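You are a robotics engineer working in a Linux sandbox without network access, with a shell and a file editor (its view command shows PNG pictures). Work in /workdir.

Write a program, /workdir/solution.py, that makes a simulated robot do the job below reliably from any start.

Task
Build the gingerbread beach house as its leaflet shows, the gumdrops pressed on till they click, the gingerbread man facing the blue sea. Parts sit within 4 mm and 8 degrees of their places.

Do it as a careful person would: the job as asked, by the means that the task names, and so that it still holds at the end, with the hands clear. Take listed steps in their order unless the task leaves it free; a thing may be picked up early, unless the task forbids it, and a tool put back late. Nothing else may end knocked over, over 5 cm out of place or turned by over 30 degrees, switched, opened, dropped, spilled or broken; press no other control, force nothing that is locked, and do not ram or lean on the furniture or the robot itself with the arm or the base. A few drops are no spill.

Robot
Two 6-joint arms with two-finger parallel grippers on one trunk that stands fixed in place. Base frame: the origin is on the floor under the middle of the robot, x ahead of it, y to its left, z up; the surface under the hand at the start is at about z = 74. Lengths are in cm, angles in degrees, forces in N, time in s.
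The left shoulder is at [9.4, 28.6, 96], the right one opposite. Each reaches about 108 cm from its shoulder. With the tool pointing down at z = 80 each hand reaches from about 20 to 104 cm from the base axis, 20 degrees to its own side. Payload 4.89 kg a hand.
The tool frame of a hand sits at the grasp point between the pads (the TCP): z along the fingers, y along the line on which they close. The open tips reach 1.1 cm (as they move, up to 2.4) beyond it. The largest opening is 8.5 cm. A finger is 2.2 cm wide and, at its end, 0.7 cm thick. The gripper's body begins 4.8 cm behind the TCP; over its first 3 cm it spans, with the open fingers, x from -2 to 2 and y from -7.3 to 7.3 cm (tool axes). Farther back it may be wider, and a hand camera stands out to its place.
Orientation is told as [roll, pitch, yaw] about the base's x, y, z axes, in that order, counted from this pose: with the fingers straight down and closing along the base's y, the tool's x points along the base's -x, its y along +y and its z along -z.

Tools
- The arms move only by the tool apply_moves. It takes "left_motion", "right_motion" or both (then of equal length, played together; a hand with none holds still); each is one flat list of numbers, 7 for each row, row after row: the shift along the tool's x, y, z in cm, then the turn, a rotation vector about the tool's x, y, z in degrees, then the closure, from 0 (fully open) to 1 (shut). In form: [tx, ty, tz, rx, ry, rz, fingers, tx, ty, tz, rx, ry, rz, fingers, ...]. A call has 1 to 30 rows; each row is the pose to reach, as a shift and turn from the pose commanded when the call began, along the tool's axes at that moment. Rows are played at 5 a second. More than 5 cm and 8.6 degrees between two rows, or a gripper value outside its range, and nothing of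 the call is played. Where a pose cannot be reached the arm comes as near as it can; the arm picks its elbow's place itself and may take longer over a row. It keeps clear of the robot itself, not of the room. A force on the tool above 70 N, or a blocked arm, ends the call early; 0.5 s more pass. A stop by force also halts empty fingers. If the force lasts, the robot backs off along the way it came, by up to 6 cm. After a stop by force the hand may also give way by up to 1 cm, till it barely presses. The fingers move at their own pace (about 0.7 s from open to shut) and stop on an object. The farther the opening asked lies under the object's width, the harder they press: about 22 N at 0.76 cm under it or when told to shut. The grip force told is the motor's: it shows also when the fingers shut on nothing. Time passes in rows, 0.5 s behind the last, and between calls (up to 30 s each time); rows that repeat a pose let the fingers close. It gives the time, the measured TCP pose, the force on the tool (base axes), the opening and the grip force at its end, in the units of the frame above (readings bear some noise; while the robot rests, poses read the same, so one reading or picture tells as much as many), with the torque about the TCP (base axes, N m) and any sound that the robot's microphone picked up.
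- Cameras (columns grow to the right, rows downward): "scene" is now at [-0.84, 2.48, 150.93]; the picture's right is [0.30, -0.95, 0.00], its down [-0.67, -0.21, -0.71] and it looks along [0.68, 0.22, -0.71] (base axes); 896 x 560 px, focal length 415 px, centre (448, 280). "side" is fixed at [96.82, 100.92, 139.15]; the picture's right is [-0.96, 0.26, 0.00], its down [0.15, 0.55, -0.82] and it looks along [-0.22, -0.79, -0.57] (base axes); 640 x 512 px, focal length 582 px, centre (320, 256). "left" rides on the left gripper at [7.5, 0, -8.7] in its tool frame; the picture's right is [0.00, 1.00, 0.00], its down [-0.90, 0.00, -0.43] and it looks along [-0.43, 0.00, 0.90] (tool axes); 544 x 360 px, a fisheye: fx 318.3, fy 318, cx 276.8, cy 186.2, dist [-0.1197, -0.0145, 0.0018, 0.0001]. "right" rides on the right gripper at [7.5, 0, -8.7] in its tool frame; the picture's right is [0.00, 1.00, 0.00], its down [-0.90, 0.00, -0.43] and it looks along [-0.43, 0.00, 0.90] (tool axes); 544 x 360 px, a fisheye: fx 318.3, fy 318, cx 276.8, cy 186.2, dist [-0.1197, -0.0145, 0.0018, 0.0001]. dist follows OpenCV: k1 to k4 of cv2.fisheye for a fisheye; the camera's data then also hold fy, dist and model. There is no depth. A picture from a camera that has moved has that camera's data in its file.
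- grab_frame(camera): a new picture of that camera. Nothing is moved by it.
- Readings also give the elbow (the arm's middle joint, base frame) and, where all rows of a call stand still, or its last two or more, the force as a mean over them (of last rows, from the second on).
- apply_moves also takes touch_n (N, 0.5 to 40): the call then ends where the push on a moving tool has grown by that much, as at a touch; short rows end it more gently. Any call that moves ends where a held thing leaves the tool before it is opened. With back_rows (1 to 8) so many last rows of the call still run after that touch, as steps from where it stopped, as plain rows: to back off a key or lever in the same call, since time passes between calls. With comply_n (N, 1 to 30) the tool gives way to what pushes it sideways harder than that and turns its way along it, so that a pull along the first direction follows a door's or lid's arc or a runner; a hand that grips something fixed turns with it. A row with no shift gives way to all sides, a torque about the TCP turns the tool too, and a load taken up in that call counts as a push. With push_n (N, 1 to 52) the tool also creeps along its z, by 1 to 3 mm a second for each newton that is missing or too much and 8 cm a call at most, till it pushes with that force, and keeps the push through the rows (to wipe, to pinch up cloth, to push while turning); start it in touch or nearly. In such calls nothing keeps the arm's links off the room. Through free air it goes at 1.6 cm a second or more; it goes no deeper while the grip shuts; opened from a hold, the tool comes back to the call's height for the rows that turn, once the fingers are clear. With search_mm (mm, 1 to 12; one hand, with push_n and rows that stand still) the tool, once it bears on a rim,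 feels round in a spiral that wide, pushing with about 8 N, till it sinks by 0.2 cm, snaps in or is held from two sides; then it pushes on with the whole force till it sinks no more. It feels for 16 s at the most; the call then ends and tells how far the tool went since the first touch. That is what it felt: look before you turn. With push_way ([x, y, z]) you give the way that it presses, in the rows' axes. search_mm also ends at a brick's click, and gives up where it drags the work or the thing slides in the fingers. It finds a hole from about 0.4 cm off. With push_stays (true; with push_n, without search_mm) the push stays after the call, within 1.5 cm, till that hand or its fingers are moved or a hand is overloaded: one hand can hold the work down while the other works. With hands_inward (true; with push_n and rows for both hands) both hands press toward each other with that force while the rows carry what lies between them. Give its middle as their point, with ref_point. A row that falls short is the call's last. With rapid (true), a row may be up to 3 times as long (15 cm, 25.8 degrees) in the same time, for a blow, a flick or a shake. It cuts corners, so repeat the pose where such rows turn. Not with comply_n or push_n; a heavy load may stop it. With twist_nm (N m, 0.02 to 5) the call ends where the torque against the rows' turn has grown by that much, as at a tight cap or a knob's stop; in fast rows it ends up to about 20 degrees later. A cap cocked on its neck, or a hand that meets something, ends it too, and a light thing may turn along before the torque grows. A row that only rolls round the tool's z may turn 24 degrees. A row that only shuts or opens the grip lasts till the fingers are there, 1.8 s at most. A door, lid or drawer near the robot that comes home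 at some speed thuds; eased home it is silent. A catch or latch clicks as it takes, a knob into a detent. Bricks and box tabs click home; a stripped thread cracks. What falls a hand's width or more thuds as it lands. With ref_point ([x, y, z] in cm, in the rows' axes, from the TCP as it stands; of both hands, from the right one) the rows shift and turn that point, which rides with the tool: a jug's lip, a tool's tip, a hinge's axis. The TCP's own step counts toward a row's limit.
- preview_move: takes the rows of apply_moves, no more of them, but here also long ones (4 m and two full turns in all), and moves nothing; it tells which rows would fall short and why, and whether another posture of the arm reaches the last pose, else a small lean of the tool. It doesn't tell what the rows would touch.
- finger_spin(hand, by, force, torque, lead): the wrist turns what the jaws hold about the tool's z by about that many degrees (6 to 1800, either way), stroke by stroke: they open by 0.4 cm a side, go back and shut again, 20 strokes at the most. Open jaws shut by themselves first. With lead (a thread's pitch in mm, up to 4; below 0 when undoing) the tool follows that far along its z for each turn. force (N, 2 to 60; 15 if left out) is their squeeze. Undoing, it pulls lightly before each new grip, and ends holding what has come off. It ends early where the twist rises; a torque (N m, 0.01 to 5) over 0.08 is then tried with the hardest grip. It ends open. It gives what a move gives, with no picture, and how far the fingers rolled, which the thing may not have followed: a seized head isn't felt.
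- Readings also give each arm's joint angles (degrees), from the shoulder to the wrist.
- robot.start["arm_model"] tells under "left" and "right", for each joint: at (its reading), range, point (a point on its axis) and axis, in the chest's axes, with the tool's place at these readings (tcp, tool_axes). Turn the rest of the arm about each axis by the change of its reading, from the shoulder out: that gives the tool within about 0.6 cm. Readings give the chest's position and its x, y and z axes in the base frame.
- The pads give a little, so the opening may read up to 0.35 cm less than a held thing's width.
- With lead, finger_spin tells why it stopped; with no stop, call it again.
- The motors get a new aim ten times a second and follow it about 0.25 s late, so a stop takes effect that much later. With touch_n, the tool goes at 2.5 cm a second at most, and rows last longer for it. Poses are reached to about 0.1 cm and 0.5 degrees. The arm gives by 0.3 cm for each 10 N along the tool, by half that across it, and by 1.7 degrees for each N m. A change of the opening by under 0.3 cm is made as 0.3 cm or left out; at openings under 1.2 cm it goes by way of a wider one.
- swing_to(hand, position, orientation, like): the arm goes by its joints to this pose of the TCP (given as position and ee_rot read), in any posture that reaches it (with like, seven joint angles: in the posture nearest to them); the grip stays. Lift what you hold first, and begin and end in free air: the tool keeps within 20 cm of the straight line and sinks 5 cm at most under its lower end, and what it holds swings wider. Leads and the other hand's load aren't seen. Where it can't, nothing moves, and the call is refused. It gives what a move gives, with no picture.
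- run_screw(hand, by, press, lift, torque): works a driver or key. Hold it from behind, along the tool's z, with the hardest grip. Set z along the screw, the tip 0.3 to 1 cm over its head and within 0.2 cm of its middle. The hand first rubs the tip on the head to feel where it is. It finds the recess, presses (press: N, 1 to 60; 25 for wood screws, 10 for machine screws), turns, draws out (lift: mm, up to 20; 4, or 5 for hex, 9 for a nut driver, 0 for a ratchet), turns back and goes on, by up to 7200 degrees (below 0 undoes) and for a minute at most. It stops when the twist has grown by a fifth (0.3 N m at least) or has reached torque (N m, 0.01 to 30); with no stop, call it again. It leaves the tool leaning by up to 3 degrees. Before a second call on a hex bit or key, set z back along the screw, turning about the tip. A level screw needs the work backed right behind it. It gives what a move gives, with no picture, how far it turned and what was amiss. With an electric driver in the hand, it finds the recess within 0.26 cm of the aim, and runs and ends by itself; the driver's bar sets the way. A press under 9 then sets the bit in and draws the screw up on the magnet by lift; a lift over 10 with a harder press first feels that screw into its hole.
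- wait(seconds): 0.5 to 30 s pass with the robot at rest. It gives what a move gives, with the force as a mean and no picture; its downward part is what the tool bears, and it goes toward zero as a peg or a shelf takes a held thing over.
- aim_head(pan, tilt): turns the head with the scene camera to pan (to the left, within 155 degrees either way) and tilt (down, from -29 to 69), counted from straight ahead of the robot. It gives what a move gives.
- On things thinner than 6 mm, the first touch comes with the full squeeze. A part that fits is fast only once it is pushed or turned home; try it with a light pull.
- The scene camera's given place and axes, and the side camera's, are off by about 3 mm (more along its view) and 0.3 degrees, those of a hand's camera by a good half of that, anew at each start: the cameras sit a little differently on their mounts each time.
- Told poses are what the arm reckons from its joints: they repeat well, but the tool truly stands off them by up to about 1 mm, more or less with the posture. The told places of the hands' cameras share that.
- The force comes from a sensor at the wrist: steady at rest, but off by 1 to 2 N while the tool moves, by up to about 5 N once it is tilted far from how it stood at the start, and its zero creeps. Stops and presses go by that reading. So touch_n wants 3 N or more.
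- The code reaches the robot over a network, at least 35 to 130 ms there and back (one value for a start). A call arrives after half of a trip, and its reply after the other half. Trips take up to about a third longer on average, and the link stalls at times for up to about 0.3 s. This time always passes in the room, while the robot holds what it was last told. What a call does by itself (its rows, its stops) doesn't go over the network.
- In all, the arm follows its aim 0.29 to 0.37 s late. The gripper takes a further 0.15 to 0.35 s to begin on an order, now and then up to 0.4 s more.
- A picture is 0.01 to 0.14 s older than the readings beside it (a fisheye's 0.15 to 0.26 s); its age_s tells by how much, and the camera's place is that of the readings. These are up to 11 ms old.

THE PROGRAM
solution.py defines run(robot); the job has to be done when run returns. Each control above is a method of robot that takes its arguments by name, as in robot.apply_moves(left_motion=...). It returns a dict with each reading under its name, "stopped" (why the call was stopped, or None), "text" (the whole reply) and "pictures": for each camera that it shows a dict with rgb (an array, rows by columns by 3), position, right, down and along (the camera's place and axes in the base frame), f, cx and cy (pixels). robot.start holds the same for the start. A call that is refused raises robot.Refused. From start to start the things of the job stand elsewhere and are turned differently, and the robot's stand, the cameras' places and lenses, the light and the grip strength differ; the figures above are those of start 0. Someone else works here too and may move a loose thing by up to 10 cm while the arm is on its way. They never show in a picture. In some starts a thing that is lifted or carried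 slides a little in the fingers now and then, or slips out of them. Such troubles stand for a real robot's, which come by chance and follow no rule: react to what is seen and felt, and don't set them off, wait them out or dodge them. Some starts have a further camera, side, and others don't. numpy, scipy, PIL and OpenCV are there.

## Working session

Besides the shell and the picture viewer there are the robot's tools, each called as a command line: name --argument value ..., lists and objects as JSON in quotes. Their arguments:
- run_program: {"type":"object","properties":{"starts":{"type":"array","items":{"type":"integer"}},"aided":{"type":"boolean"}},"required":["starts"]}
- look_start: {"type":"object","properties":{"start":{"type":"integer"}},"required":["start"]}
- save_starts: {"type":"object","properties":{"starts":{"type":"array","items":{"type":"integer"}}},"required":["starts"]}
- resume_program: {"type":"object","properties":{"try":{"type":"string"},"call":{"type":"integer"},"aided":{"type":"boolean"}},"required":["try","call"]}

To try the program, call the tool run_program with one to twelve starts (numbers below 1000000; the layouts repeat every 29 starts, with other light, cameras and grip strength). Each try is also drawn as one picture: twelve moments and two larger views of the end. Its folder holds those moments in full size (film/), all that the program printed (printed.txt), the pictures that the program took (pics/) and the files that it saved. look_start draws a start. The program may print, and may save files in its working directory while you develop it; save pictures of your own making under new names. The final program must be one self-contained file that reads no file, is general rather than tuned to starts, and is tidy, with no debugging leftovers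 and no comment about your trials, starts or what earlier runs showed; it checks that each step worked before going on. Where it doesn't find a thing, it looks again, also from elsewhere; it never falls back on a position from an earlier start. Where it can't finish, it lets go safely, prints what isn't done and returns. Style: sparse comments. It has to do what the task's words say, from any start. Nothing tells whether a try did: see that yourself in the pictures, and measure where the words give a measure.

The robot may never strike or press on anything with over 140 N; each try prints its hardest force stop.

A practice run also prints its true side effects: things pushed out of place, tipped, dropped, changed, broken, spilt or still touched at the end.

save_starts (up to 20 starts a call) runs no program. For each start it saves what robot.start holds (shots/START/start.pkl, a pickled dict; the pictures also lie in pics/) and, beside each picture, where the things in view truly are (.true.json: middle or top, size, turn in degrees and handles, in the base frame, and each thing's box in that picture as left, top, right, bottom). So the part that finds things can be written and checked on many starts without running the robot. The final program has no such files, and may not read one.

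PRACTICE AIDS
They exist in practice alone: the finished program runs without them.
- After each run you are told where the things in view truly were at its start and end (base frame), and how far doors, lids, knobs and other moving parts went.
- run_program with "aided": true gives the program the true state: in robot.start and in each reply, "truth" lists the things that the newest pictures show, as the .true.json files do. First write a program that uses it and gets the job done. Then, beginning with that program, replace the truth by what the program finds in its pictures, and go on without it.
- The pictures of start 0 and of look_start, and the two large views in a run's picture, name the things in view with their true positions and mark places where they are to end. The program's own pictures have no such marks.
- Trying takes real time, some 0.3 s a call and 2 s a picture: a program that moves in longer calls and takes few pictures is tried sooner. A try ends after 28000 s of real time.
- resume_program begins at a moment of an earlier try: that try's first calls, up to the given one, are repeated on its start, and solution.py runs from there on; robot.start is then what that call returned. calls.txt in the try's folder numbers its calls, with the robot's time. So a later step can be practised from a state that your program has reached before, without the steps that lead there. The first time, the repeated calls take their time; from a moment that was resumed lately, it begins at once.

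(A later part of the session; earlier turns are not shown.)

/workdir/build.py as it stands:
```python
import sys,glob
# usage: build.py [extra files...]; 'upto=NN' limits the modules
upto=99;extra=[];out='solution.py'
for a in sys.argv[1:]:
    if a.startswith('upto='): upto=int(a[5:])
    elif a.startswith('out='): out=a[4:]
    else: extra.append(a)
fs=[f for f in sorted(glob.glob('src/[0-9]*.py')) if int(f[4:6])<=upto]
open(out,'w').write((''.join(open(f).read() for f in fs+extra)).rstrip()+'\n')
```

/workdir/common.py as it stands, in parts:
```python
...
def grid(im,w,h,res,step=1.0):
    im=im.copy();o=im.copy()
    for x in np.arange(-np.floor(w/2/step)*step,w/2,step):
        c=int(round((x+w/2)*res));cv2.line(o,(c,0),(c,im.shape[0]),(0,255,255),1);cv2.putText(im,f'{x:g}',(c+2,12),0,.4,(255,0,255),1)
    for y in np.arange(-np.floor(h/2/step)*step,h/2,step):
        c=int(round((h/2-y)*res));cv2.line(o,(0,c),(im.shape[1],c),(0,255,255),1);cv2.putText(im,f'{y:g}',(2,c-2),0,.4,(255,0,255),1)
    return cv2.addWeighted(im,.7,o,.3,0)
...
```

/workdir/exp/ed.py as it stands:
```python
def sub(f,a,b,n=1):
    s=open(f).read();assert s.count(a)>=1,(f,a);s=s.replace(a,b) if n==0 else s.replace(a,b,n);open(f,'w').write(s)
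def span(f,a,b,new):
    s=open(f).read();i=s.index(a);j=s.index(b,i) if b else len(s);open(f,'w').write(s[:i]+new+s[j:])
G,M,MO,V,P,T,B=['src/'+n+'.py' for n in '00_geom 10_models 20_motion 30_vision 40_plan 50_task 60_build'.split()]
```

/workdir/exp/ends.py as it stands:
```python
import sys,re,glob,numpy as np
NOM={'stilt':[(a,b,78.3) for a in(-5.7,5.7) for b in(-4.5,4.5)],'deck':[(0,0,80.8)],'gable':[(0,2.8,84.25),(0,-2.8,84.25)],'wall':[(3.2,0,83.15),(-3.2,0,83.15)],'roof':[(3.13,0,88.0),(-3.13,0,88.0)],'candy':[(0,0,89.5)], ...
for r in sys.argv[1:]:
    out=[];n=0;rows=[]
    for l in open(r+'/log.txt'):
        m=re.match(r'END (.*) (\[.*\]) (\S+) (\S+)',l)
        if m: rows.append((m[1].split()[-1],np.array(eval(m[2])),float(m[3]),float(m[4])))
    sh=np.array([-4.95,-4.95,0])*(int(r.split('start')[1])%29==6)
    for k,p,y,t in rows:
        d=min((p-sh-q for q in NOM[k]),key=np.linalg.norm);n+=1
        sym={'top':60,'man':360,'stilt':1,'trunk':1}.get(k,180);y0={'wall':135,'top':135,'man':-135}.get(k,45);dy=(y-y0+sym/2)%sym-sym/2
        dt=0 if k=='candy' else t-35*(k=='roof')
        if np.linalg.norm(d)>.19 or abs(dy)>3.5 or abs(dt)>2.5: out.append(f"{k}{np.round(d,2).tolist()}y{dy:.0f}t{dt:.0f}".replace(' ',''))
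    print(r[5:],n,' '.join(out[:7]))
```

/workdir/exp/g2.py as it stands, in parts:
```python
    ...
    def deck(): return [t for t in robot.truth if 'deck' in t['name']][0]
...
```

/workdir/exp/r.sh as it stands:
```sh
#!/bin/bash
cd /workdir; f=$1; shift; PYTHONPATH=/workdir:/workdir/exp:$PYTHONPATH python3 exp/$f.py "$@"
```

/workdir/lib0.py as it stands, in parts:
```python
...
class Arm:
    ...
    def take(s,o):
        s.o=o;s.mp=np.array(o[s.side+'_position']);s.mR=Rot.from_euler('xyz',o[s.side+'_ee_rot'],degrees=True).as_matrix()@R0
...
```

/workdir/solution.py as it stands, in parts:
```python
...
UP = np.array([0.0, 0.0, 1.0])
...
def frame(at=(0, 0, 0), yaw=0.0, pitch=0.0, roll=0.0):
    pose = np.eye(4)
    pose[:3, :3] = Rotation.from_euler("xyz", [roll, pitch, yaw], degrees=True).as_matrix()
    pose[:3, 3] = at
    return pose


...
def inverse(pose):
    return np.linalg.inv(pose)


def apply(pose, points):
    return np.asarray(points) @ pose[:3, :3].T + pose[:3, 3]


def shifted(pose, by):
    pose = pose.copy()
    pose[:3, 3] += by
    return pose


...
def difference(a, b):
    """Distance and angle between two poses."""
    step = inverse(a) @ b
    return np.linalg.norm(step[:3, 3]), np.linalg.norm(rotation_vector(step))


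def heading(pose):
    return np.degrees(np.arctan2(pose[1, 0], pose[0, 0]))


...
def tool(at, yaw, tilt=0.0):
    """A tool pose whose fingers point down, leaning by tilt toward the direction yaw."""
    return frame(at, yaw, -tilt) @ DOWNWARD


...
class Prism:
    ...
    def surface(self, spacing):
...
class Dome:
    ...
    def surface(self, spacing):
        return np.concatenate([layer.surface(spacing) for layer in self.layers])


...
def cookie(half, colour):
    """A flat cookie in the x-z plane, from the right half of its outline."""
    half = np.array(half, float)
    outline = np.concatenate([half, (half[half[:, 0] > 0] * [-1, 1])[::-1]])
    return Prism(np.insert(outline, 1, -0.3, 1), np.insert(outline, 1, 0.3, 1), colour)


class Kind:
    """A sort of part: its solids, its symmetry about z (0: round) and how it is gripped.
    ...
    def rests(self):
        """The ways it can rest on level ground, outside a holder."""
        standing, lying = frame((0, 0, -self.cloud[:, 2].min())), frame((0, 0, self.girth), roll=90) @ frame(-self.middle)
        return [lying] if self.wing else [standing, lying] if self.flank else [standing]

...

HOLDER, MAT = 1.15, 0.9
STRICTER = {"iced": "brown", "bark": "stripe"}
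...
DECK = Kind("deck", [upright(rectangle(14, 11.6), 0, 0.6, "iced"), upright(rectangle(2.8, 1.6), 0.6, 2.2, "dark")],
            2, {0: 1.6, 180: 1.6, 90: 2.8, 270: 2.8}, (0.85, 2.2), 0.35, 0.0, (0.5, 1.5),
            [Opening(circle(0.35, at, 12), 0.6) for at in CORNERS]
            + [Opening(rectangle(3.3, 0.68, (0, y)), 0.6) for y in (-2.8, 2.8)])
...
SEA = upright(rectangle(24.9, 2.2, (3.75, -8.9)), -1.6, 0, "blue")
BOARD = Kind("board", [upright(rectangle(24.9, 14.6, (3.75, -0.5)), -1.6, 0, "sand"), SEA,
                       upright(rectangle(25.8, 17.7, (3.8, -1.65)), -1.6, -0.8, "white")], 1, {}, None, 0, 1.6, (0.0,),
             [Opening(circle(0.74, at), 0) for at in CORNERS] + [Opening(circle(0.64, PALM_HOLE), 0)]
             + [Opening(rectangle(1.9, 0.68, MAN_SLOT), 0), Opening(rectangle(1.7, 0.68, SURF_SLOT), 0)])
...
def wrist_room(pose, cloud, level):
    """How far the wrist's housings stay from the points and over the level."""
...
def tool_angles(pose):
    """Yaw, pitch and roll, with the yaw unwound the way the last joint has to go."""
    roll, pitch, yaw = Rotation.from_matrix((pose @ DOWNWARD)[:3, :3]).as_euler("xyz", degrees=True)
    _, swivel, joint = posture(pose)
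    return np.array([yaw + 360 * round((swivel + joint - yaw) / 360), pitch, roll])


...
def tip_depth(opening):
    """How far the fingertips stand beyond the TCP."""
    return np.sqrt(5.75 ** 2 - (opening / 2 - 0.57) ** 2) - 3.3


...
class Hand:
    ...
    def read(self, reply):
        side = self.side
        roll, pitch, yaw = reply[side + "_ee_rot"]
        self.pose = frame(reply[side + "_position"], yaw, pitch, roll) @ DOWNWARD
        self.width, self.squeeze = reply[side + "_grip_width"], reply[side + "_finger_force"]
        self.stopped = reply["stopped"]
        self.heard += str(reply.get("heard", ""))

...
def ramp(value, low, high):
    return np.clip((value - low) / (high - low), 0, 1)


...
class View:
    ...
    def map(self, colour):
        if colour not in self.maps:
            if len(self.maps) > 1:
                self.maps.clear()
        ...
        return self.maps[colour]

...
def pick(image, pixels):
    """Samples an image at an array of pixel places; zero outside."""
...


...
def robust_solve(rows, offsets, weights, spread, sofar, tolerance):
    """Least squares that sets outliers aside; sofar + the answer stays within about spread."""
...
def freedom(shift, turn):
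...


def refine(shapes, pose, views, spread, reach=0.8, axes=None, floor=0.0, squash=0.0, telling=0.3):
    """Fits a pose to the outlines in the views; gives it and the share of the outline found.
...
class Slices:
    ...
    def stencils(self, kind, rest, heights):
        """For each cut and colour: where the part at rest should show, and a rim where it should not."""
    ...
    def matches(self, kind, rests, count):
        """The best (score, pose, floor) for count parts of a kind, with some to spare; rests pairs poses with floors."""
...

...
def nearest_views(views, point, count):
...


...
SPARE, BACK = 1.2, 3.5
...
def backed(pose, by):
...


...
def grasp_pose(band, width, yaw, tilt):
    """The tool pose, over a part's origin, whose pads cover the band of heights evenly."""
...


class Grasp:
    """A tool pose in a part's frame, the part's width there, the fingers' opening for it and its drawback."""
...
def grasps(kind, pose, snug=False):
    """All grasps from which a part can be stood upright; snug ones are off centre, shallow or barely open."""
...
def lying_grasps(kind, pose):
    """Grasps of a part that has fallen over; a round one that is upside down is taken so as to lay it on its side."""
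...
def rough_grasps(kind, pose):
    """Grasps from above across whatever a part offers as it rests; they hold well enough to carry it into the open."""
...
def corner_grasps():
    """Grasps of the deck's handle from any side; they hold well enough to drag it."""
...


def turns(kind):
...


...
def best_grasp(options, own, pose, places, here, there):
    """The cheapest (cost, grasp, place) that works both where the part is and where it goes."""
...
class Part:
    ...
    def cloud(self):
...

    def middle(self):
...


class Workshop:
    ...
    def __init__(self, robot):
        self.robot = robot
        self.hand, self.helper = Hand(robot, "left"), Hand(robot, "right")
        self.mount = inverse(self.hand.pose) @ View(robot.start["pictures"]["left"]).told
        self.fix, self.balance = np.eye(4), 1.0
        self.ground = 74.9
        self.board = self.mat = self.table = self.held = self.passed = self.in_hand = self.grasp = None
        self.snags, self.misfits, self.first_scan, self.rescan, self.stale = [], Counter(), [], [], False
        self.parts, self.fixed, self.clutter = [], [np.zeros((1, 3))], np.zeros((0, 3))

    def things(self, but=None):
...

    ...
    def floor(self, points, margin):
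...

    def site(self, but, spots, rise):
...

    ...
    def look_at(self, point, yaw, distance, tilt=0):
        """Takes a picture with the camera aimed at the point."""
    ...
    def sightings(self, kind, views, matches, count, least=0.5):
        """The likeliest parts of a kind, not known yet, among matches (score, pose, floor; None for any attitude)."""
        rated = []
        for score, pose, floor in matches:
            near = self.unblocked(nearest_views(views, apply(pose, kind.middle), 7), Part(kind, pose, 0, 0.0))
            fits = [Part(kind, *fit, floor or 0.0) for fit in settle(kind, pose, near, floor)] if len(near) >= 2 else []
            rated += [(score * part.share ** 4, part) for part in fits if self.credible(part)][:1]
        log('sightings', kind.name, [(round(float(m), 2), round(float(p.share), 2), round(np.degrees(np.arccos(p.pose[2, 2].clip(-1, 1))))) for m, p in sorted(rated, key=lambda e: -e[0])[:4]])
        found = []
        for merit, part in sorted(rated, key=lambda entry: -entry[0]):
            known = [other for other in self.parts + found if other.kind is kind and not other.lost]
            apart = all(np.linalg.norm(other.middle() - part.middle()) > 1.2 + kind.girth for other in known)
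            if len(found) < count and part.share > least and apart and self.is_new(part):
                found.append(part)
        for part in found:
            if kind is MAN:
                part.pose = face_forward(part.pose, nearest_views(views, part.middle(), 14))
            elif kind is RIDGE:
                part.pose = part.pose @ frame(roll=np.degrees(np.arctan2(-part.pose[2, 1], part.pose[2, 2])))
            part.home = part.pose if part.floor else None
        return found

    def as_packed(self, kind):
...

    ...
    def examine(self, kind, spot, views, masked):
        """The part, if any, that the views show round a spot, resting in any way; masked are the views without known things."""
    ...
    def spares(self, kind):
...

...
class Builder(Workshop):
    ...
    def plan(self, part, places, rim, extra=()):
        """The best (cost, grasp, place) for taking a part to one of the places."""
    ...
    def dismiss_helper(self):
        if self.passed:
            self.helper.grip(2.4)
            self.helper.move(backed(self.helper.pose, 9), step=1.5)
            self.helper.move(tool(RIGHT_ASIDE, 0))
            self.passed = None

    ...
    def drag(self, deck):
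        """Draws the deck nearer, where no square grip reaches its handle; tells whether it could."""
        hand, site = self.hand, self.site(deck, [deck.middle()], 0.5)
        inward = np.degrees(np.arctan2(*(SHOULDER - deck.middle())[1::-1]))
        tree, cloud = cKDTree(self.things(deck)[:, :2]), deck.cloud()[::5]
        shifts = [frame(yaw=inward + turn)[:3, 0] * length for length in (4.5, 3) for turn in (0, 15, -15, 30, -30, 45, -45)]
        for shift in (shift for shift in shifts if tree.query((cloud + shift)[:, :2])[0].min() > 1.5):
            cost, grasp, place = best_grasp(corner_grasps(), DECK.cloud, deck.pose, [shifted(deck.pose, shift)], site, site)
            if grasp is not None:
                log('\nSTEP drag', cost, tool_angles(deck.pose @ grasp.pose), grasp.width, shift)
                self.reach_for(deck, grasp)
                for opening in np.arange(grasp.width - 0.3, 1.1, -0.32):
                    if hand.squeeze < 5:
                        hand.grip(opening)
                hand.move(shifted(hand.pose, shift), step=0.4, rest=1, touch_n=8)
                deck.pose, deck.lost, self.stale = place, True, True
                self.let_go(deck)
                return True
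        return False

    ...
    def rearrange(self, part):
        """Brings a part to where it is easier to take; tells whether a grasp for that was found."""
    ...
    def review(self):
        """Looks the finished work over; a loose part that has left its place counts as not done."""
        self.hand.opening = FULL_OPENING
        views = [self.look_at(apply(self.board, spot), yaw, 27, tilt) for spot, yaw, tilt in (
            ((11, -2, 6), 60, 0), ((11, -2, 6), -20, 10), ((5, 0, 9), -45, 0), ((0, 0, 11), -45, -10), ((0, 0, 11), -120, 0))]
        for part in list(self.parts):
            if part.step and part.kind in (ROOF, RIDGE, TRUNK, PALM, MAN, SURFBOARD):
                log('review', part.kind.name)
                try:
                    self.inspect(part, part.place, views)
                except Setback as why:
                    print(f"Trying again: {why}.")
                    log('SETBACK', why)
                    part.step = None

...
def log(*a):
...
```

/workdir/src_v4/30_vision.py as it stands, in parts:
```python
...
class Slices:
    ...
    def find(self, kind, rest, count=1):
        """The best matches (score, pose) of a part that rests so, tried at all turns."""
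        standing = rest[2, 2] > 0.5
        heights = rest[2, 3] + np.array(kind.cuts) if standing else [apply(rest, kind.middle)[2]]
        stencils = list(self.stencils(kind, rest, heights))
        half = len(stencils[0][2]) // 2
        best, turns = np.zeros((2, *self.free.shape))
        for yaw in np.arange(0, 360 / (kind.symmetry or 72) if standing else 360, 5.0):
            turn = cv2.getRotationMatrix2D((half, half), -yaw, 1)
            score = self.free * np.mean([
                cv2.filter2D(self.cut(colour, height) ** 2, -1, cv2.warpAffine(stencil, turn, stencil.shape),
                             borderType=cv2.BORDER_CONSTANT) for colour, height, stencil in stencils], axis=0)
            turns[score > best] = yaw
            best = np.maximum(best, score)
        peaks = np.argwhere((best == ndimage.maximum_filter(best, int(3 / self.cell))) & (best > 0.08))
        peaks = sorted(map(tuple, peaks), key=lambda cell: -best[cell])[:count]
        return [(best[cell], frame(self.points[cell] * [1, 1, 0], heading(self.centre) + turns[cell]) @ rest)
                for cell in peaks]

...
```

```bash
cd /workdir && python3 exp/ends.py runs/032*; cp -r src src_v8
PYTHONPATH=exp python3 - <<'E'
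from ed import *
sub(T,"self.ground = 74.9","self.ground = TABLE + MAT")
sub(M,"HOLDER, MAT = 1.15, 0.9","TABLE, MAT, HOLDER = 74.0, 0.9, 1.15")
E
cat > final.py <<'E'
import glob,re,ast,sys
text=''.join(open(f).read() for f in sorted(glob.glob('src/[0-9]*.py')))
lines=[l for l in text.splitlines() if not re.match(r'\s*log(\(|\.watch)',l)]
text='\n'.join(lines).rstrip()+'\n'
text=text.replace("            cost, grasp, place = best_grasp(corner_grasps()","            _, grasp, place = best_grasp(corner_grasps()")
tree=ast.parse(text)
open('solution.py','w').write(text)
loads={n.id for n in ast.walk(tree) if isinstance(n,ast.Name) and isinstance(n.ctx,ast.Load)}|{n.attr for n in ast.walk(tree) if isinstance(n,ast.Attribute) and isinstance(n.ctx,ast.Load)}
for n in ast.walk(tree):
    if isinstance(n,(ast.FunctionDef,ast.ClassDef)) and n.name not in loads and not n.name.startswith('__'): print('unused def',n.name)
    if isinstance(n,ast.Attribute) and isinstance(n.ctx,ast.Store) and n.attr not in loads: print('unused attr',n.attr,n.lineno)
    if isinstance(n,ast.FunctionDef):
        l={m.id for m in ast.walk(n) if isinstance(m,ast.Name) and isinstance(m.ctx,ast.Load)}
        for m in ast.walk(n):
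            if isinstance(m,ast.Name) and isinstance(m.ctx,ast.Store) and m.id not in l and m.id!='_': print('unused local',n.name,m.id,m.lineno)
        for a in n.args.args:
            if a.arg not in l and a.arg!='self': print('unused arg',n.name,a.arg)
for n in tree.body:
    if isinstance(n,ast.Assign):
        for m in ast.walk(n):
            if isinstance(m,ast.Name) and isinstance(m.ctx,ast.Store) and m.id not in loads: print('unused global',m.id)
    if isinstance(n,(ast.Import,ast.ImportFrom)):
        for a in n.names:
            if (a.asname or a.name) not in loads: print('unused import',a.name)
import builtins
stores={n.id for n in ast.walk(tree) if isinstance(n,ast.Name) and isinstance(n.ctx,ast.Store)}|{n.name for n in ast.walk(tree) if isinstance(n,(ast.FunctionDef,ast.ClassDef,ast.ExceptHandler))}|{n.arg for n in ast.walk(tree) if isinstance(n,ast.arg)}|{a.asname or a.name for n in tree.body if isinstance(n,(ast.Import,ast.ImportFrom)) for a in n.names}|set(dir(builtins))
print('undefined',{n.id for n in ast.walk(tree) if isinstance(n,ast.Name)}-stores)
print(len(lines),'lines; longest',max(map(len,lines)), 'over 125:',sum(len(l)>125 for l in lines))
E
python3 final.py; grep -n "log\b\|unkit\|truth\|open(\|pics" solution.py; awk 'length>125{print FILENAME":"NR": "length}' solution.py
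```

```text
032_start241 16 
032_start242 16 
032_start243 16 
032_start244 16 
032_start245 16 
032_start246 16 
032_start247 16 
032_start248 16 
032_start249 16 
032_start250 16 
unused def run
unused local sightings merit 1314
undefined set()
1929 lines; longest 146 over 125: 31
521:    logs = np.log(rgb + 4)
523:    dim = np.log(SAND[0]) - logs.max(-1)
589:        then, now = (np.log(pick(cv2.blur(view.rgb, (3, 3)), view.project(points)) + 4) for view in (self.before, self))
solution.py:232: 131
solution.py:590: 138
solution.py:804: 131
solution.py:834: 130
solution.py:835: 127
solution.py:855: 131
solution.py:911: 133
solution.py:977: 131
solution.py:1146: 126
solution.py:1284: 133
solution.py:1328: 136
solution.py:1361: 128
solution.py:1368: 146
solution.py:1379: 131
solution.py:1386: 128
solution.py:1394: 139
solution.py:1409: 144
solution.py:1413: 131
solution.py:1419: 141
solution.py:1431: 135
solution.py:1434: 132
solution.py:1468: 135
solution.py:1495: 128
solution.py:1502: 129
solution.py:1669: 126
solution.py:1690: 130
solution.py:1725: 138
solution.py:1762: 129
solution.py:1793: 126
solution.py:1826: 135
solution.py:1884: 126
```

```bash
cd /workdir && awk 'length>120{print NR": "$0}' solution.py
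```

```text
132:         self.layers = [upright(circle(r), z, top, colour, narrow / r) for (r, z), (narrow, top) in zip(profile, profile[1:])]
218:         standing, lying = frame((0, 0, -self.cloud[:, 2].min())), frame((0, 0, self.girth), roll=90) @ frame(-self.middle)
232:                  for solid in self.solids if solid.colour == self.solids[0].colour for ring in np.linspace(*solid.rings, 20)[3:-3]]
297: MAN = Kind("gingerbread man", [cookie([(0.8, -0.9), (0.9, 0), (1.55, 0), (1.5, 0.5), (0.9, 2.3), (1.0, 2.7), (1.9, 2.65),
538:         "candy": lambda: ramp(warm, -0.18, -0.08) * ramp(yellow - np.maximum(warm, 0) / 4, 0.29, 0.2) * ramp(dim, 1.6, 1.3),
590:         return np.maximum(ramp(np.linalg.norm(now - then, axis=2), 0.15, 0.35), 1 - pick(self.before.usable, self.before.project(points)))
728:         step = robust_solve(rows, offsets, weights / 3, np.r_[spread, squash + 1e-6, 0.02], np.r_[total[:7], 0], near / 3)
804:         stencils = list(self.stencils(kind, rest, rest[2, 3] + np.array(kind.cuts) if standing else [apply(rest, kind.middle)[2]]))
818:         """The best (score, pose, floor) for count parts of a kind, with some to spare; rests pairs poses with floors."""
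834:             cells = ((places - grid[0, 0, 0]).astype(np.float32)[..., None] + turns.astype(np.float32) @ probes) / self.cell + 0.5
835:             return volume.take(np.ravel_multi_index(cells.astype(int).swapaxes(0, 1)[::-1], volume.shape, mode="clip")) @ signs
855:             if len(matches) < count and all(tree.query(apply(pose, kind.cloud))[0].max() > 0.4 + kind.size / 12 for tree in trees):
906:     """Fits a roughly known part; one in no holder may also lean or lie. Gives (pose, share) pairs, the likelier first."""
911:     level = refine(kind.shapes, pose, views, freedom((1, 1, 0.5), (0.1, 0.1, 5)), 0.5, centre, floor, telling=0.45 if floor else 0.7)
977:         widths = {yaw: kind.widths[None] for yaw in np.arange(0, 360, 7.5 if snug else 15)} if None in kind.widths else kind.widths
981:         return [Grasp(frame(yaw=yaw) @ frame((ahead, 0, 0)) @ grasp_pose((low + up, high), width, 0, tilt), width, spare,
988:     return [Grasp(underside @ tool((kind.girth - 0.1, 0, kind.flank), 0, tilt) @ frame((1.1, 0, -tip_depth(width)), turn),
990:             for tilt in ((61, 65) if kind.top < 3 else (40, 46, 52, 58)) for turn in (0, 180) for spare in (SPARE, 0.65)]
1003:         return [Grasp(frame((0, 0, 0.7), roll=180) @ tool((0, 0, 0), yaw, tilt) @ frame((0, 0, -tip_depth(width))), width)
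1036:             for at, band, width, bite, drawback in options.values() for turn in (0, 180) for tilt in (0, 14, -14, 26, -26)
1081:         rooms[-1] = min(height_over(pose, opening, self.ground)[1] - 0.5, wrist_room(pose, self.things, self.ground + 4))
1083:         for passed in (pose, backed(pose, 2.5), backed(pose, 5), top, backed(top, BACK / 2), hover, shifted(hover, 3 * UP)):
1146:         return np.concatenate([np.zeros((1, 3))] + [part.cloud() for part in self.parts if part is not but and not part.lost])
1284:         spots += [(0.42, -0.25, 180), (0.3, 0.25, 180), (0.05, -0.3, 180), (-0.3, -0.35, 180), (-0.35, -0.05, 180), (-0.3, 0.2, 180)]
1303:                             frame(part.middle()), part.floor, telling=0.7)[1] for views in (self.first_scan, self.rescan))
1328:         return frame((0, 0, self.ground + kind.stand)), 0.0 if kind.holder is None else self.ground + min(HOLDER + 0.15, kind.top + 0.4)
1361:         clouds = [apply(self.board, SEA.surface(0.4))] + self.fixed[1:] + [part.cloud() for part in self.parts if not part.lost]
1368:         return [(shifted(rest, level * UP), None if kind.size > 2 else 0.0) for rest in kind.rests() for level in levels] + [self.as_packed(kind)]
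1379:         matches = [(0.3, part.home, self.as_packed(kind)[1]) for part in self.parts if part.kind is kind and part.home is not None]
1386:         """The part, if any, that the views show round a spot, resting in any way; masked are the views without known things."""
1394:             blocked = lambda points: (points[..., 2] < self.floor(points, 0) - 0.2) | (tree.query(points, distance_upper_bound=0.3)[0] < 1)
1409:                 rated += [(part.share, part.middle()) for part in self.examine(kind, spot, scan, nearest_views(masked, spot, 9))] or [(0, spot)]
1413:         """Looks for a missing part all over the table, closely at the likeliest spots; one that is found replaces the lost one."""
1419:                 views = [self.look_at(spot, yaw, 23, tilt) for yaw, tilt in ((-150, 10), (-100, 20), (-50, 0), (0, 20), (50, 10), (100, 20))]
1431:         return [self.passed] if self.passed else [part for part in self.parts if part.kind is kind and not part.step and not part.lost]
1434:         """Looks the table over again and searches for the parts that are not where they were, and for one wanted but never seen."""
1441:                 share = refine(part.kind.shapes, part.pose, views, freedom(0.2, 2), 0.4, frame(part.middle()), part.floor)[1]
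1451: PECKS = [(0, 0), (0.13, 0), (-0.13, 0), (0.07, 0.12), (-0.07, -0.12), (-0.07, 0.12), (0.07, -0.12), (0.26, 0), (-0.26, 0),
1468:             return frame((*told[:2, 3], self.board[2, 3]), heading(self.board) + (heading(told) - heading(self.board) + 90) % 180 - 90)
1479:             best = best_grasp([*grasps(part.kind, part.pose, snug), *extra], part.kind.cloud, part.pose, places, here, there)
1485:         """Roomy places on the mat, within easy reach, for a part that is turned from pose by a share of the way to rest."""
1495:                 room = min(tree.query(points[:, :2])[0].min(), 2 - outside_by(self.mat, points).max(), max(4.0, 0.7 * kind.top))
1502:             places.sort(key=lambda place: all(site.cost(place @ grasp.pose, grasp.opening) > 4 for grasp in grasps(kind, place)))
1669:                 cost, place = min(((site.cost(place @ inverse(self.in_hand), self.grasp.opening), place) for place in places),
1689:         poses = [tool(top, yaw, tilt) @ frame((0, 0, -tip_depth(0))) for yaw in range(-180, 180, 15) for tilt in TILTS[:7]]
1690:         goal = min(poses, key=lambda pose: site.cost(pose, 0.0) + np.linalg.norm(tool_angles(pose) - tool_angles(hand.pose)) / 90)
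1708:         shifts = [frame(yaw=inward + turn)[:3, 0] * length for length in (4.5, 3) for turn in (0, 15, -15, 30, -30, 45, -45)]
1710:             _, grasp, place = best_grasp(corner_grasps(), DECK.cloud, deck.pose, [shifted(deck.pose, shift)], site, site)
1725:         pose, part.share = refine(kind.shapes, part.pose, views, freedom(0.4, (3, 3, 3 if kind.symmetry else 0)), 0.5, centre, part.floor)
1729:         fits = np.hypot(*off[:2]) < slack and abs(off[2]) < 0.42 and difference(place, pose)[1] < 6 and part.share > least
1762:         return min(((part, self.plan(part, places, step.rim)) for part in self.spares(step.kind)), key=lambda entry: entry[1][0])
1793:         options = grasps(part.kind, part.pose, True) + lying_grasps(part.kind, part.pose) + rough_grasps(part.kind, part.pose)
1799:             if any(site.cost(part.pose @ grasp.pose, grasp.opening) < np.inf for grasp in options) and self.rearrange(other):
1826:             board, share = refine(BOARD.openings, self.board, [view], freedom((0.05, 0.05, 0), (0, 0, 0.1)), 0.25, frame(place[:3, 3]))
1884:             ((11, -2, 6), 60, 0), ((11, -2, 6), -20, 10), ((5, 0, 9), -45, 0), ((0, 0, 11), -45, -10), ((0, 0, 11), -120, 0))]
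```

```bash
cd /workdir && cp solution.py before_wrap.py && PYTHONPATH=exp python3 - <<'E'
from ed import *
import glob
FS=sorted(glob.glob('src/[0-9]*.py'))
def brk(line_start, at, indent=None):
    """break the (unique) line starting with line_start before the text `at`; continuation aligned with the innermost open bracket"""
    hits=[(f,i) for f in FS for i,l in enumerate(open(f).read().split('\n')) if l.strip().startswith(line_start) and len(l)>120]
    assert len(hits)==1,(line_start,hits)
    f,i=hits[0];L=open(f).read().split('\n');l=L[i]
    k=l.rindex(at)
    if indent is None:
        st=[]
        for j,c in enumerate(l[:k]):
            if c in '([{': st.append(j)
            elif c in ')]}' and st: st.pop()
        indent=st[-1]+1 if st else len(l)-len(l.lstrip())
    L[i:i+1]=[l[:k].rstrip(),' '*indent+l[k:]]
    open(f,'w').write('\n'.join(L))
def rep(a,b):
    hits=[f for f in FS if a in open(f).read()]
    assert len(hits)==1,(a,hits)
    sub(hits[0],a,b)
brk("self.layers = [upright","for (r, z)")
rep("        standing, lying = frame((0, 0, -self.cloud[:, 2].min())), frame((0, 0, self.girth), roll=90) @ frame(-self.middle)",
    "        standing = frame((0, 0, -self.cloud[:, 2].min()))\n        lying = frame((0, 0, self.girth), roll=90) @ frame(-self.middle)")
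brk("for solid in self.solids if solid.colour ==","for ring in")
rep('''MAN = Kind("gingerbread man", [cookie([(0.8, -0.9), (0.9, 0), (1.55, 0), (1.5, 0.5), (0.9, 2.3), (1.0, 2.7), (1.9, 2.65),
                                       (2.2, 3.0), (2.0, 3.55), (0.65, 3.95), (0.95, 4.4), (0.95, 4.95), (0.55, 5.45),
                                       (0, 5.6)], "iced")],''','''MAN = Kind("gingerbread man", [cookie([(0.8, -0.9), (0.9, 0), (1.55, 0), (1.5, 0.5), (0.9, 2.3), (1.0, 2.7),
                                       (1.9, 2.65), (2.2, 3.0), (2.0, 3.55), (0.65, 3.95), (0.95, 4.4), (0.95, 4.95),
                                       (0.55, 5.45), (0, 5.6)], "iced")],''')
rep('''        "candy": lambda: ramp(warm, -0.18, -0.08) * ramp(yellow - np.maximum(warm, 0) / 4, 0.29, 0.2) * ramp(dim, 1.6, 1.3),''',
'''        "candy": lambda: (ramp(warm, -0.18, -0.08) * ramp(yellow - np.maximum(warm, 0) / 4, 0.29, 0.2)
                          * ramp(dim, 1.6, 1.3)),''')
brk("return np.maximum(ramp(np.linalg.norm(now - then","1 - pick(")
brk("step = robust_solve(rows, offsets, weights / 3, np.r_[spread, squash","np.r_[total[:7]")
rep("        stencils = list(self.stencils(kind, rest, rest[2, 3] + np.array(kind.cuts) if standing else [apply(rest, kind.middle)[2]]))",
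    "        heights = rest[2, 3] + np.array(kind.cuts) if standing else [apply(rest, kind.middle)[2]]\n        stencils = list(self.stencils(kind, rest, heights))")
rep('"""The best (score, pose, floor) for count parts of a kind, with some to spare; rests pairs poses with floors."""','"""The best (score, pose, floor) for count parts of a kind, and some more; rests pairs poses with floors."""')
rep('''            cells = ((places - grid[0, 0, 0]).astype(np.float32)[..., None] + turns.astype(np.float32) @ probes) / self.cell + 0.5
            return volume.take(np.ravel_multi_index(cells.astype(int).swapaxes(0, 1)[::-1], volume.shape, mode="clip")) @ signs''',
'''            points = (places - grid[0, 0, 0]).astype(np.float32)[..., None] + turns.astype(np.float32) @ probes
            cells = (points / self.cell + 0.5).astype(int).swapaxes(0, 1)[::-1]
            return volume.take(np.ravel_multi_index(cells, volume.shape, mode="clip")) @ signs''')
rep('''            if len(matches) < count and all(tree.query(apply(pose, kind.cloud))[0].max() > 0.4 + kind.size / 12 for tree in trees):
                matches.append((scores[index], pose))
                trees.append(cKDTree(apply(pose, kind.cloud)))''','''            cloud = apply(pose, kind.cloud)
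            if len(matches) < count and all(tree.query(cloud)[0].max() > 0.4 + kind.size / 12 for tree in trees):
                matches.append((scores[index], pose))
                trees.append(cKDTree(cloud))''')
rep('"""Fits a roughly known part; one in no holder may also lean or lie. Gives (pose, share) pairs, the likelier first."""','"""Fits a roughly known part, which in no holder may lean or lie. Gives (pose, share) pairs, likeliest first."""')
brk("level = refine(kind.shapes, pose, views, freedom((1, 1, 0.5)","telling=0.45")
rep("        widths = {yaw: kind.widths[None] for yaw in np.arange(0, 360, 7.5 if snug else 15)} if None in kind.widths else kind.widths",
    "        widths = kind.widths\n        if None in widths:\n            widths = dict.fromkeys(np.arange(0, 360, 7.5 if snug else 15), widths[None])")
rep('''        return [Grasp(frame(yaw=yaw) @ frame((ahead, 0, 0)) @ grasp_pose((low + up, high), width, 0, tilt), width, spare,
                      3 * abs(ahead) + 5 * up)''','''        return [Grasp(frame(yaw=yaw) @ frame((ahead, 0, 0)) @ grasp_pose((low + up, high), width, 0, tilt),
                      width, spare, 3 * abs(ahead) + 5 * up)''')
rep('''    return [Grasp(underside @ tool((kind.girth - 0.1, 0, kind.flank), 0, tilt) @ frame((1.1, 0, -tip_depth(width)), turn),
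                  width, spare)
            for tilt in ((61, 65) if kind.top < 3 else (40, 46, 52, 58)) for turn in (0, 180) for spare in (SPARE, 0.65)]''',
'''    tip, tilts = (kind.girth - 0.1, 0, kind.flank), (61, 65) if kind.top < 3 else (40, 46, 52, 58)
    return [Grasp(underside @ tool(tip, 0, tilt) @ frame((1.1, 0, -tip_depth(width)), turn), width, spare)
            for tilt in tilts for turn in (0, 180) for spare in (SPARE, 0.65)]''')
rep('''        return [Grasp(frame((0, 0, 0.7), roll=180) @ tool((0, 0, 0), yaw, tilt) @ frame((0, 0, -tip_depth(width))), width)
''','''        over = frame((0, 0, 0.7), roll=180)
        return [Grasp(over @ tool((0, 0, 0), yaw, tilt) @ frame((0, 0, -tip_depth(width))), width)
''')
rep('''            for at, band, width, bite, drawback in options.values() for turn in (0, 180) for tilt in (0, 14, -14, 26, -26)
            for spare in''','''            for at, band, width, bite, drawback in options.values() for turn in (0, 180)
            for tilt in (0, 14, -14, 26, -26) for spare in''')
brk("rooms[-1] = min(height_over","wrist_room(")
brk("for passed in (pose, backed(pose, 2.5)","top, backed(top, BACK / 2)")
rep("        return np.concatenate([np.zeros((1, 3))] + [part.cloud() for part in self.parts if part is not but and not part.lost])",
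    "        clouds = [part.cloud() for part in self.parts if part is not but and not part.lost]\n        return np.concatenate([np.zeros((1, 3))] + clouds)")
rep("        spots += [(0.42, -0.25, 180), (0.3, 0.25, 180), (0.05, -0.3, 180), (-0.3, -0.35, 180), (-0.35, -0.05, 180), (-0.3, 0.2, 180)]",
    "        spots += [(0.42, -0.25, 180), (0.3, 0.25, 180), (0.05, -0.3, 180),\n                  (-0.3, -0.35, 180), (-0.35, -0.05, 180), (-0.3, 0.2, 180)]")
brk("frame(part.middle()), part.floor, telling=0.7)[1] for views","for views in",21)
rep("        return frame((0, 0, self.ground + kind.stand)), 0.0 if kind.holder is None else self.ground + min(HOLDER + 0.15, kind.top + 0.4)",
    "        floor = 0.0 if kind.holder is None else self.ground + min(HOLDER + 0.15, kind.top + 0.4)\n        return frame((0, 0, self.ground + kind.stand)), floor")
rep("        clouds = [apply(self.board, SEA.surface(0.4))] + self.fixed[1:] + [part.cloud() for part in self.parts if not part.lost]",
    "        clouds = [apply(self.board, SEA.surface(0.4))] + self.fixed[1:]\n        clouds += [part.cloud() for part in self.parts if not part.lost]")
rep("        return [(shifted(rest, level * UP), None if kind.size > 2 else 0.0) for rest in kind.rests() for level in levels] + [self.as_packed(kind)]",
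    "        rests = [shifted(rest, level * UP) for rest in kind.rests() for level in levels]\n        return [(rest, None if kind.size > 2 else 0.0) for rest in rests] + [self.as_packed(kind)]")
brk("matches = [(0.3, part.home","for part in self.parts")
rep('"""The part, if any, that the views show round a spot, resting in any way; masked are the views without known things."""','"""The part, if any, that the views show resting round a spot; masked are the views without known things."""')
rep("            blocked = lambda points: (points[..., 2] < self.floor(points, 0) - 0.2) | (tree.query(points, distance_upper_bound=0.3)[0] < 1)",
    "            blocked = lambda points: ((points[..., 2] < self.floor(points, 0) - 0.2)\n                                      | (tree.query(points, distance_upper_bound=0.3)[0] < 1))")
rep("                rated += [(part.share, part.middle()) for part in self.examine(kind, spot, scan, nearest_views(masked, spot, 9))] or [(0, spot)]",
    "                found = self.examine(kind, spot, scan, nearest_views(masked, spot, 9))\n                rated += [(part.share, part.middle()) for part in found] or [(0, spot)]")
rep('"""Looks for a missing part all over the table, closely at the likeliest spots; one that is found replaces the lost one."""','"""Looks for a missing part all over the table, closely at likely spots; a find replaces the lost part."""')
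brk("views = [self.look_at(spot, yaw, 23, tilt)","for yaw, tilt in")
rep("        return [self.passed] if self.passed else [part for part in self.parts if part.kind is kind and not part.step and not part.lost]",
    "        if self.passed:\n            return [self.passed]\n        return [part for part in self.parts if part.kind is kind and not part.step and not part.lost]")
rep('"""Looks the table over again and searches for the parts that are not where they were, and for one wanted but never seen."""','"""Looks the table over again; searches for parts that have moved, and for one wanted but never seen."""')
brk("share = refine(part.kind.shapes, part.pose, views, freedom(0.2, 2)","frame(part.middle())")
rep('''PECKS = [(0, 0), (0.13, 0), (-0.13, 0), (0.07, 0.12), (-0.07, -0.12), (-0.07, 0.12), (0.07, -0.12), (0.26, 0), (-0.26, 0),
         (0.2, 0.13), (-0.2, -0.13), (-0.2, 0.13), (0.2, -0.13), (0, 0.24), (0, -0.24), (0.4, 0), (-0.4, 0)]''',
'''PECKS = [(0, 0), (0.13, 0), (-0.13, 0), (0.07, 0.12), (-0.07, -0.12), (-0.07, 0.12), (0.07, -0.12),
         (0.26, 0), (-0.26, 0), (0.2, 0.13), (-0.2, -0.13), (-0.2, 0.13), (0.2, -0.13),
         (0, 0.24), (0, -0.24), (0.4, 0), (-0.4, 0)]''')
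rep("            return frame((*told[:2, 3], self.board[2, 3]), heading(self.board) + (heading(told) - heading(self.board) + 90) % 180 - 90)",
    "            turn = (heading(told) - heading(self.board) + 90) % 180 - 90\n            return frame((*told[:2, 3], self.board[2, 3]), heading(self.board) + turn)")
rep("            best = best_grasp([*grasps(part.kind, part.pose, snug), *extra], part.kind.cloud, part.pose, places, here, there)",
    "            options = [*grasps(part.kind, part.pose, snug), *extra]\n            best = best_grasp(options, part.kind.cloud, part.pose, places, here, there)")
rep('"""Roomy places on the mat, within easy reach, for a part that is turned from pose by a share of the way to rest."""','"""Roomy places on the mat, in easy reach, for a part turned from pose by a share of the way to rest."""')
brk("room = min(tree.query(points[:, :2])","max(4.0")
brk("places.sort(key=lambda place: all(","for grasp in grasps")
rep('''                cost, place = min(((site.cost(place @ inverse(self.in_hand), self.grasp.opening), place) for place in places),
                                  key=lambda entry: entry[0])''','''                rated = [(site.cost(place @ inverse(self.in_hand), self.grasp.opening), place) for place in places]
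                cost, place = min(rated, key=lambda entry: entry[0])''')
brk("poses = [tool(top, yaw, tilt)","for yaw in range")
rep("        goal = min(poses, key=lambda pose: site.cost(pose, 0.0) + np.linalg.norm(tool_angles(pose) - tool_angles(hand.pose)) / 90)",
    "        now = tool_angles(hand.pose)\n        goal = min(poses, key=lambda pose: site.cost(pose, 0.0) + np.linalg.norm(tool_angles(pose) - now) / 90)")
brk("shifts = [frame(yaw=inward + turn)","for length in")
rep("            cost, grasp, place = best_grasp(corner_grasps(), DECK.cloud, deck.pose, [shifted(deck.pose, shift)], site, site)",
    "            place = shifted(deck.pose, shift)\n            grasp = best_grasp(corner_grasps(), DECK.cloud, deck.pose, [place], site, site)[1]")
rep("log('\\nSTEP drag', cost, ","log('\\nSTEP drag', ")
rep("        pose, part.share = refine(kind.shapes, part.pose, views, freedom(0.4, (3, 3, 3 if kind.symmetry else 0)), 0.5, centre, part.floor)",
    "        spread = freedom(0.4, (3, 3, 3 if kind.symmetry else 0))\n        pose, part.share = refine(kind.shapes, part.pose, views, spread, 0.5, centre, part.floor)")
rep("        fits = np.hypot(*off[:2]) < slack and abs(off[2]) < 0.42 and difference(place, pose)[1] < 6 and part.share > least",
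    "        fits = (np.hypot(*off[:2]) < slack and abs(off[2]) < 0.42 and difference(place, pose)[1] < 6\n                and part.share > least)")
rep("        return min(((part, self.plan(part, places, step.rim)) for part in self.spares(step.kind)), key=lambda entry: entry[1][0])",
    "        plans = [(part, self.plan(part, places, step.rim)) for part in self.spares(step.kind)]\n        return min(plans, key=lambda entry: entry[1][0])")
rep("        options = grasps(part.kind, part.pose, True) + lying_grasps(part.kind, part.pose) + rough_grasps(part.kind, part.pose)",
    "        kind, pose = part.kind, part.pose\n        options = grasps(kind, pose, True) + lying_grasps(kind, pose) + rough_grasps(kind, pose)")
rep("            if any(site.cost(part.pose @ grasp.pose, grasp.opening) < np.inf for grasp in options) and self.rearrange(other):",
    "            if any(site.cost(pose @ grasp.pose, grasp.opening) < np.inf for grasp in options) and self.rearrange(other):")
brk("board, share = refine(BOARD.openings, self.board, [view]","frame(place[:3, 3])")
rep('''        views = [self.look_at(apply(self.board, spot), yaw, 27, tilt) for spot, yaw, tilt in (
            ((11, -2, 6), 60, 0), ((11, -2, 6), -20, 10), ((5, 0, 9), -45, 0), ((0, 0, 11), -45, -10), ((0, 0, 11), -120, 0))]''',
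'''        views = [self.look_at(apply(self.board, spot), yaw, 27, tilt) for spot, yaw, tilt in (
            ((11, -2, 6), 60, 0), ((11, -2, 6), -20, 10), ((5, 0, 9), -45, 0),
            ((0, 0, 11), -45, -10), ((0, 0, 11), -120, 0))]''')
rep("for merit, part in sorted(rated","for _, part in sorted(rated")
E
python3 final.py; awk 'length>120{print NR": "$0}' solution.py
python3 - <<'E'
import ast
def fs(p):
    t=ast.parse(open(p).read());d={}
    for n in ast.walk(t):
        if isinstance(n,ast.FunctionDef):
            b=n.body[1:] if ast.get_docstring(n) else n.body
            d.setdefault(n.name,[]).append([ast.dump(x) for x in b])
    d['_top']=[ast.dump(n) for n in t.body if isinstance(n,ast.Assign)]
    return d
a,b=fs('before_wrap.py'),fs('solution.py')
print([k for k in a if a[k]!=b.get(k)])
E
grep -n -A14 "def fill" solution.py | head -30; grep -n -B2 -A12 "def likely_spots" solution.py | head -5
```

```text
unused def run
undefined set()
1972 lines; longest 120 over 125: 0
['grasps', 'lying_grasps', 'rests', 'find', 'fill', 'rate', 'others', 'sightings', 'as_packed', 'look_alikes', 'resting', 'likely_spots', 'spares', 'frame_of', 'plan', 'put_aside', 'press', 'drag', 'sits', 'choose', 'make_room']
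829:    def fill(self, kind, heights, blocked, count):
830-        """The best matches (score, pose) of a part that may be turned in any way; blocked tells where it cannot be."""
831-        rng = np.random.default_rng(0)
832-        grid = self.points * [1, 1, 0] + heights[:, None, None, None] * UP
833-        seen = np.array([self.cut(kind.tint, height) for height in heights]) ** 2
834-        seen[blocked(grid)] = -0.3
835-        odds = (np.maximum(seen, 0) ** 2 * self.free).ravel().astype(float) + 1e-12
836-        probes, signs = kind.probes(rng)
837-
838-        def rate(places, turns, volume):
839-            if len(places) > 2000:
840-                return np.r_[rate(places[:2000], turns[:2000], volume), rate(places[2000:], turns[2000:], volume)]
841-            points = (places - grid[0, 0, 0]).astype(np.float32)[..., None] + turns.astype(np.float32) @ probes
842-            cells = (points / self.cell + 0.5).astype(int).swapaxes(0, 1)[::-1]
843-            return volume.take(np.ravel_multi_index(cells, volume.shape, mode="clip")) @ signs
1419-        return self.sightings(kind, views, matches, 1, 0.36)
1420-
1421:    def likely_spots(self, kind, scan, alike):
1422-        """Where the scan shows a kind's colour that neither the look-alikes nor the first scan explain."""
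1423-        masked = [view.without(alike, 0.45) for view in scan]
```

```bash
cd /workdir && export OMP_NUM_THREADS=1 && python3 build.py out=sol.py && time exp/r.sh t50 '031*234' "(246,)" 2>&1 | tail -8 | cut -c1-250; python3 final.py; md5sum solution.py; cp solution.py final_v1.py
```

```text
234 246 gable [91.0] spots [[-18.0, 8.0]] 53s [(0.7, 0.1, 89)] way 2 480 cost 12.3 w 5.8 drawback 8.6 [-120.   26.    0.] > [-28.  36.   3.] 2s
unused def run
undefined set()
1972 lines; longest 120 over 125: 0
810e245326068f9c422fc1c730bca207  solution.py
real	0m57.225s
user	0m53.047s
sys	0m1.696s
```

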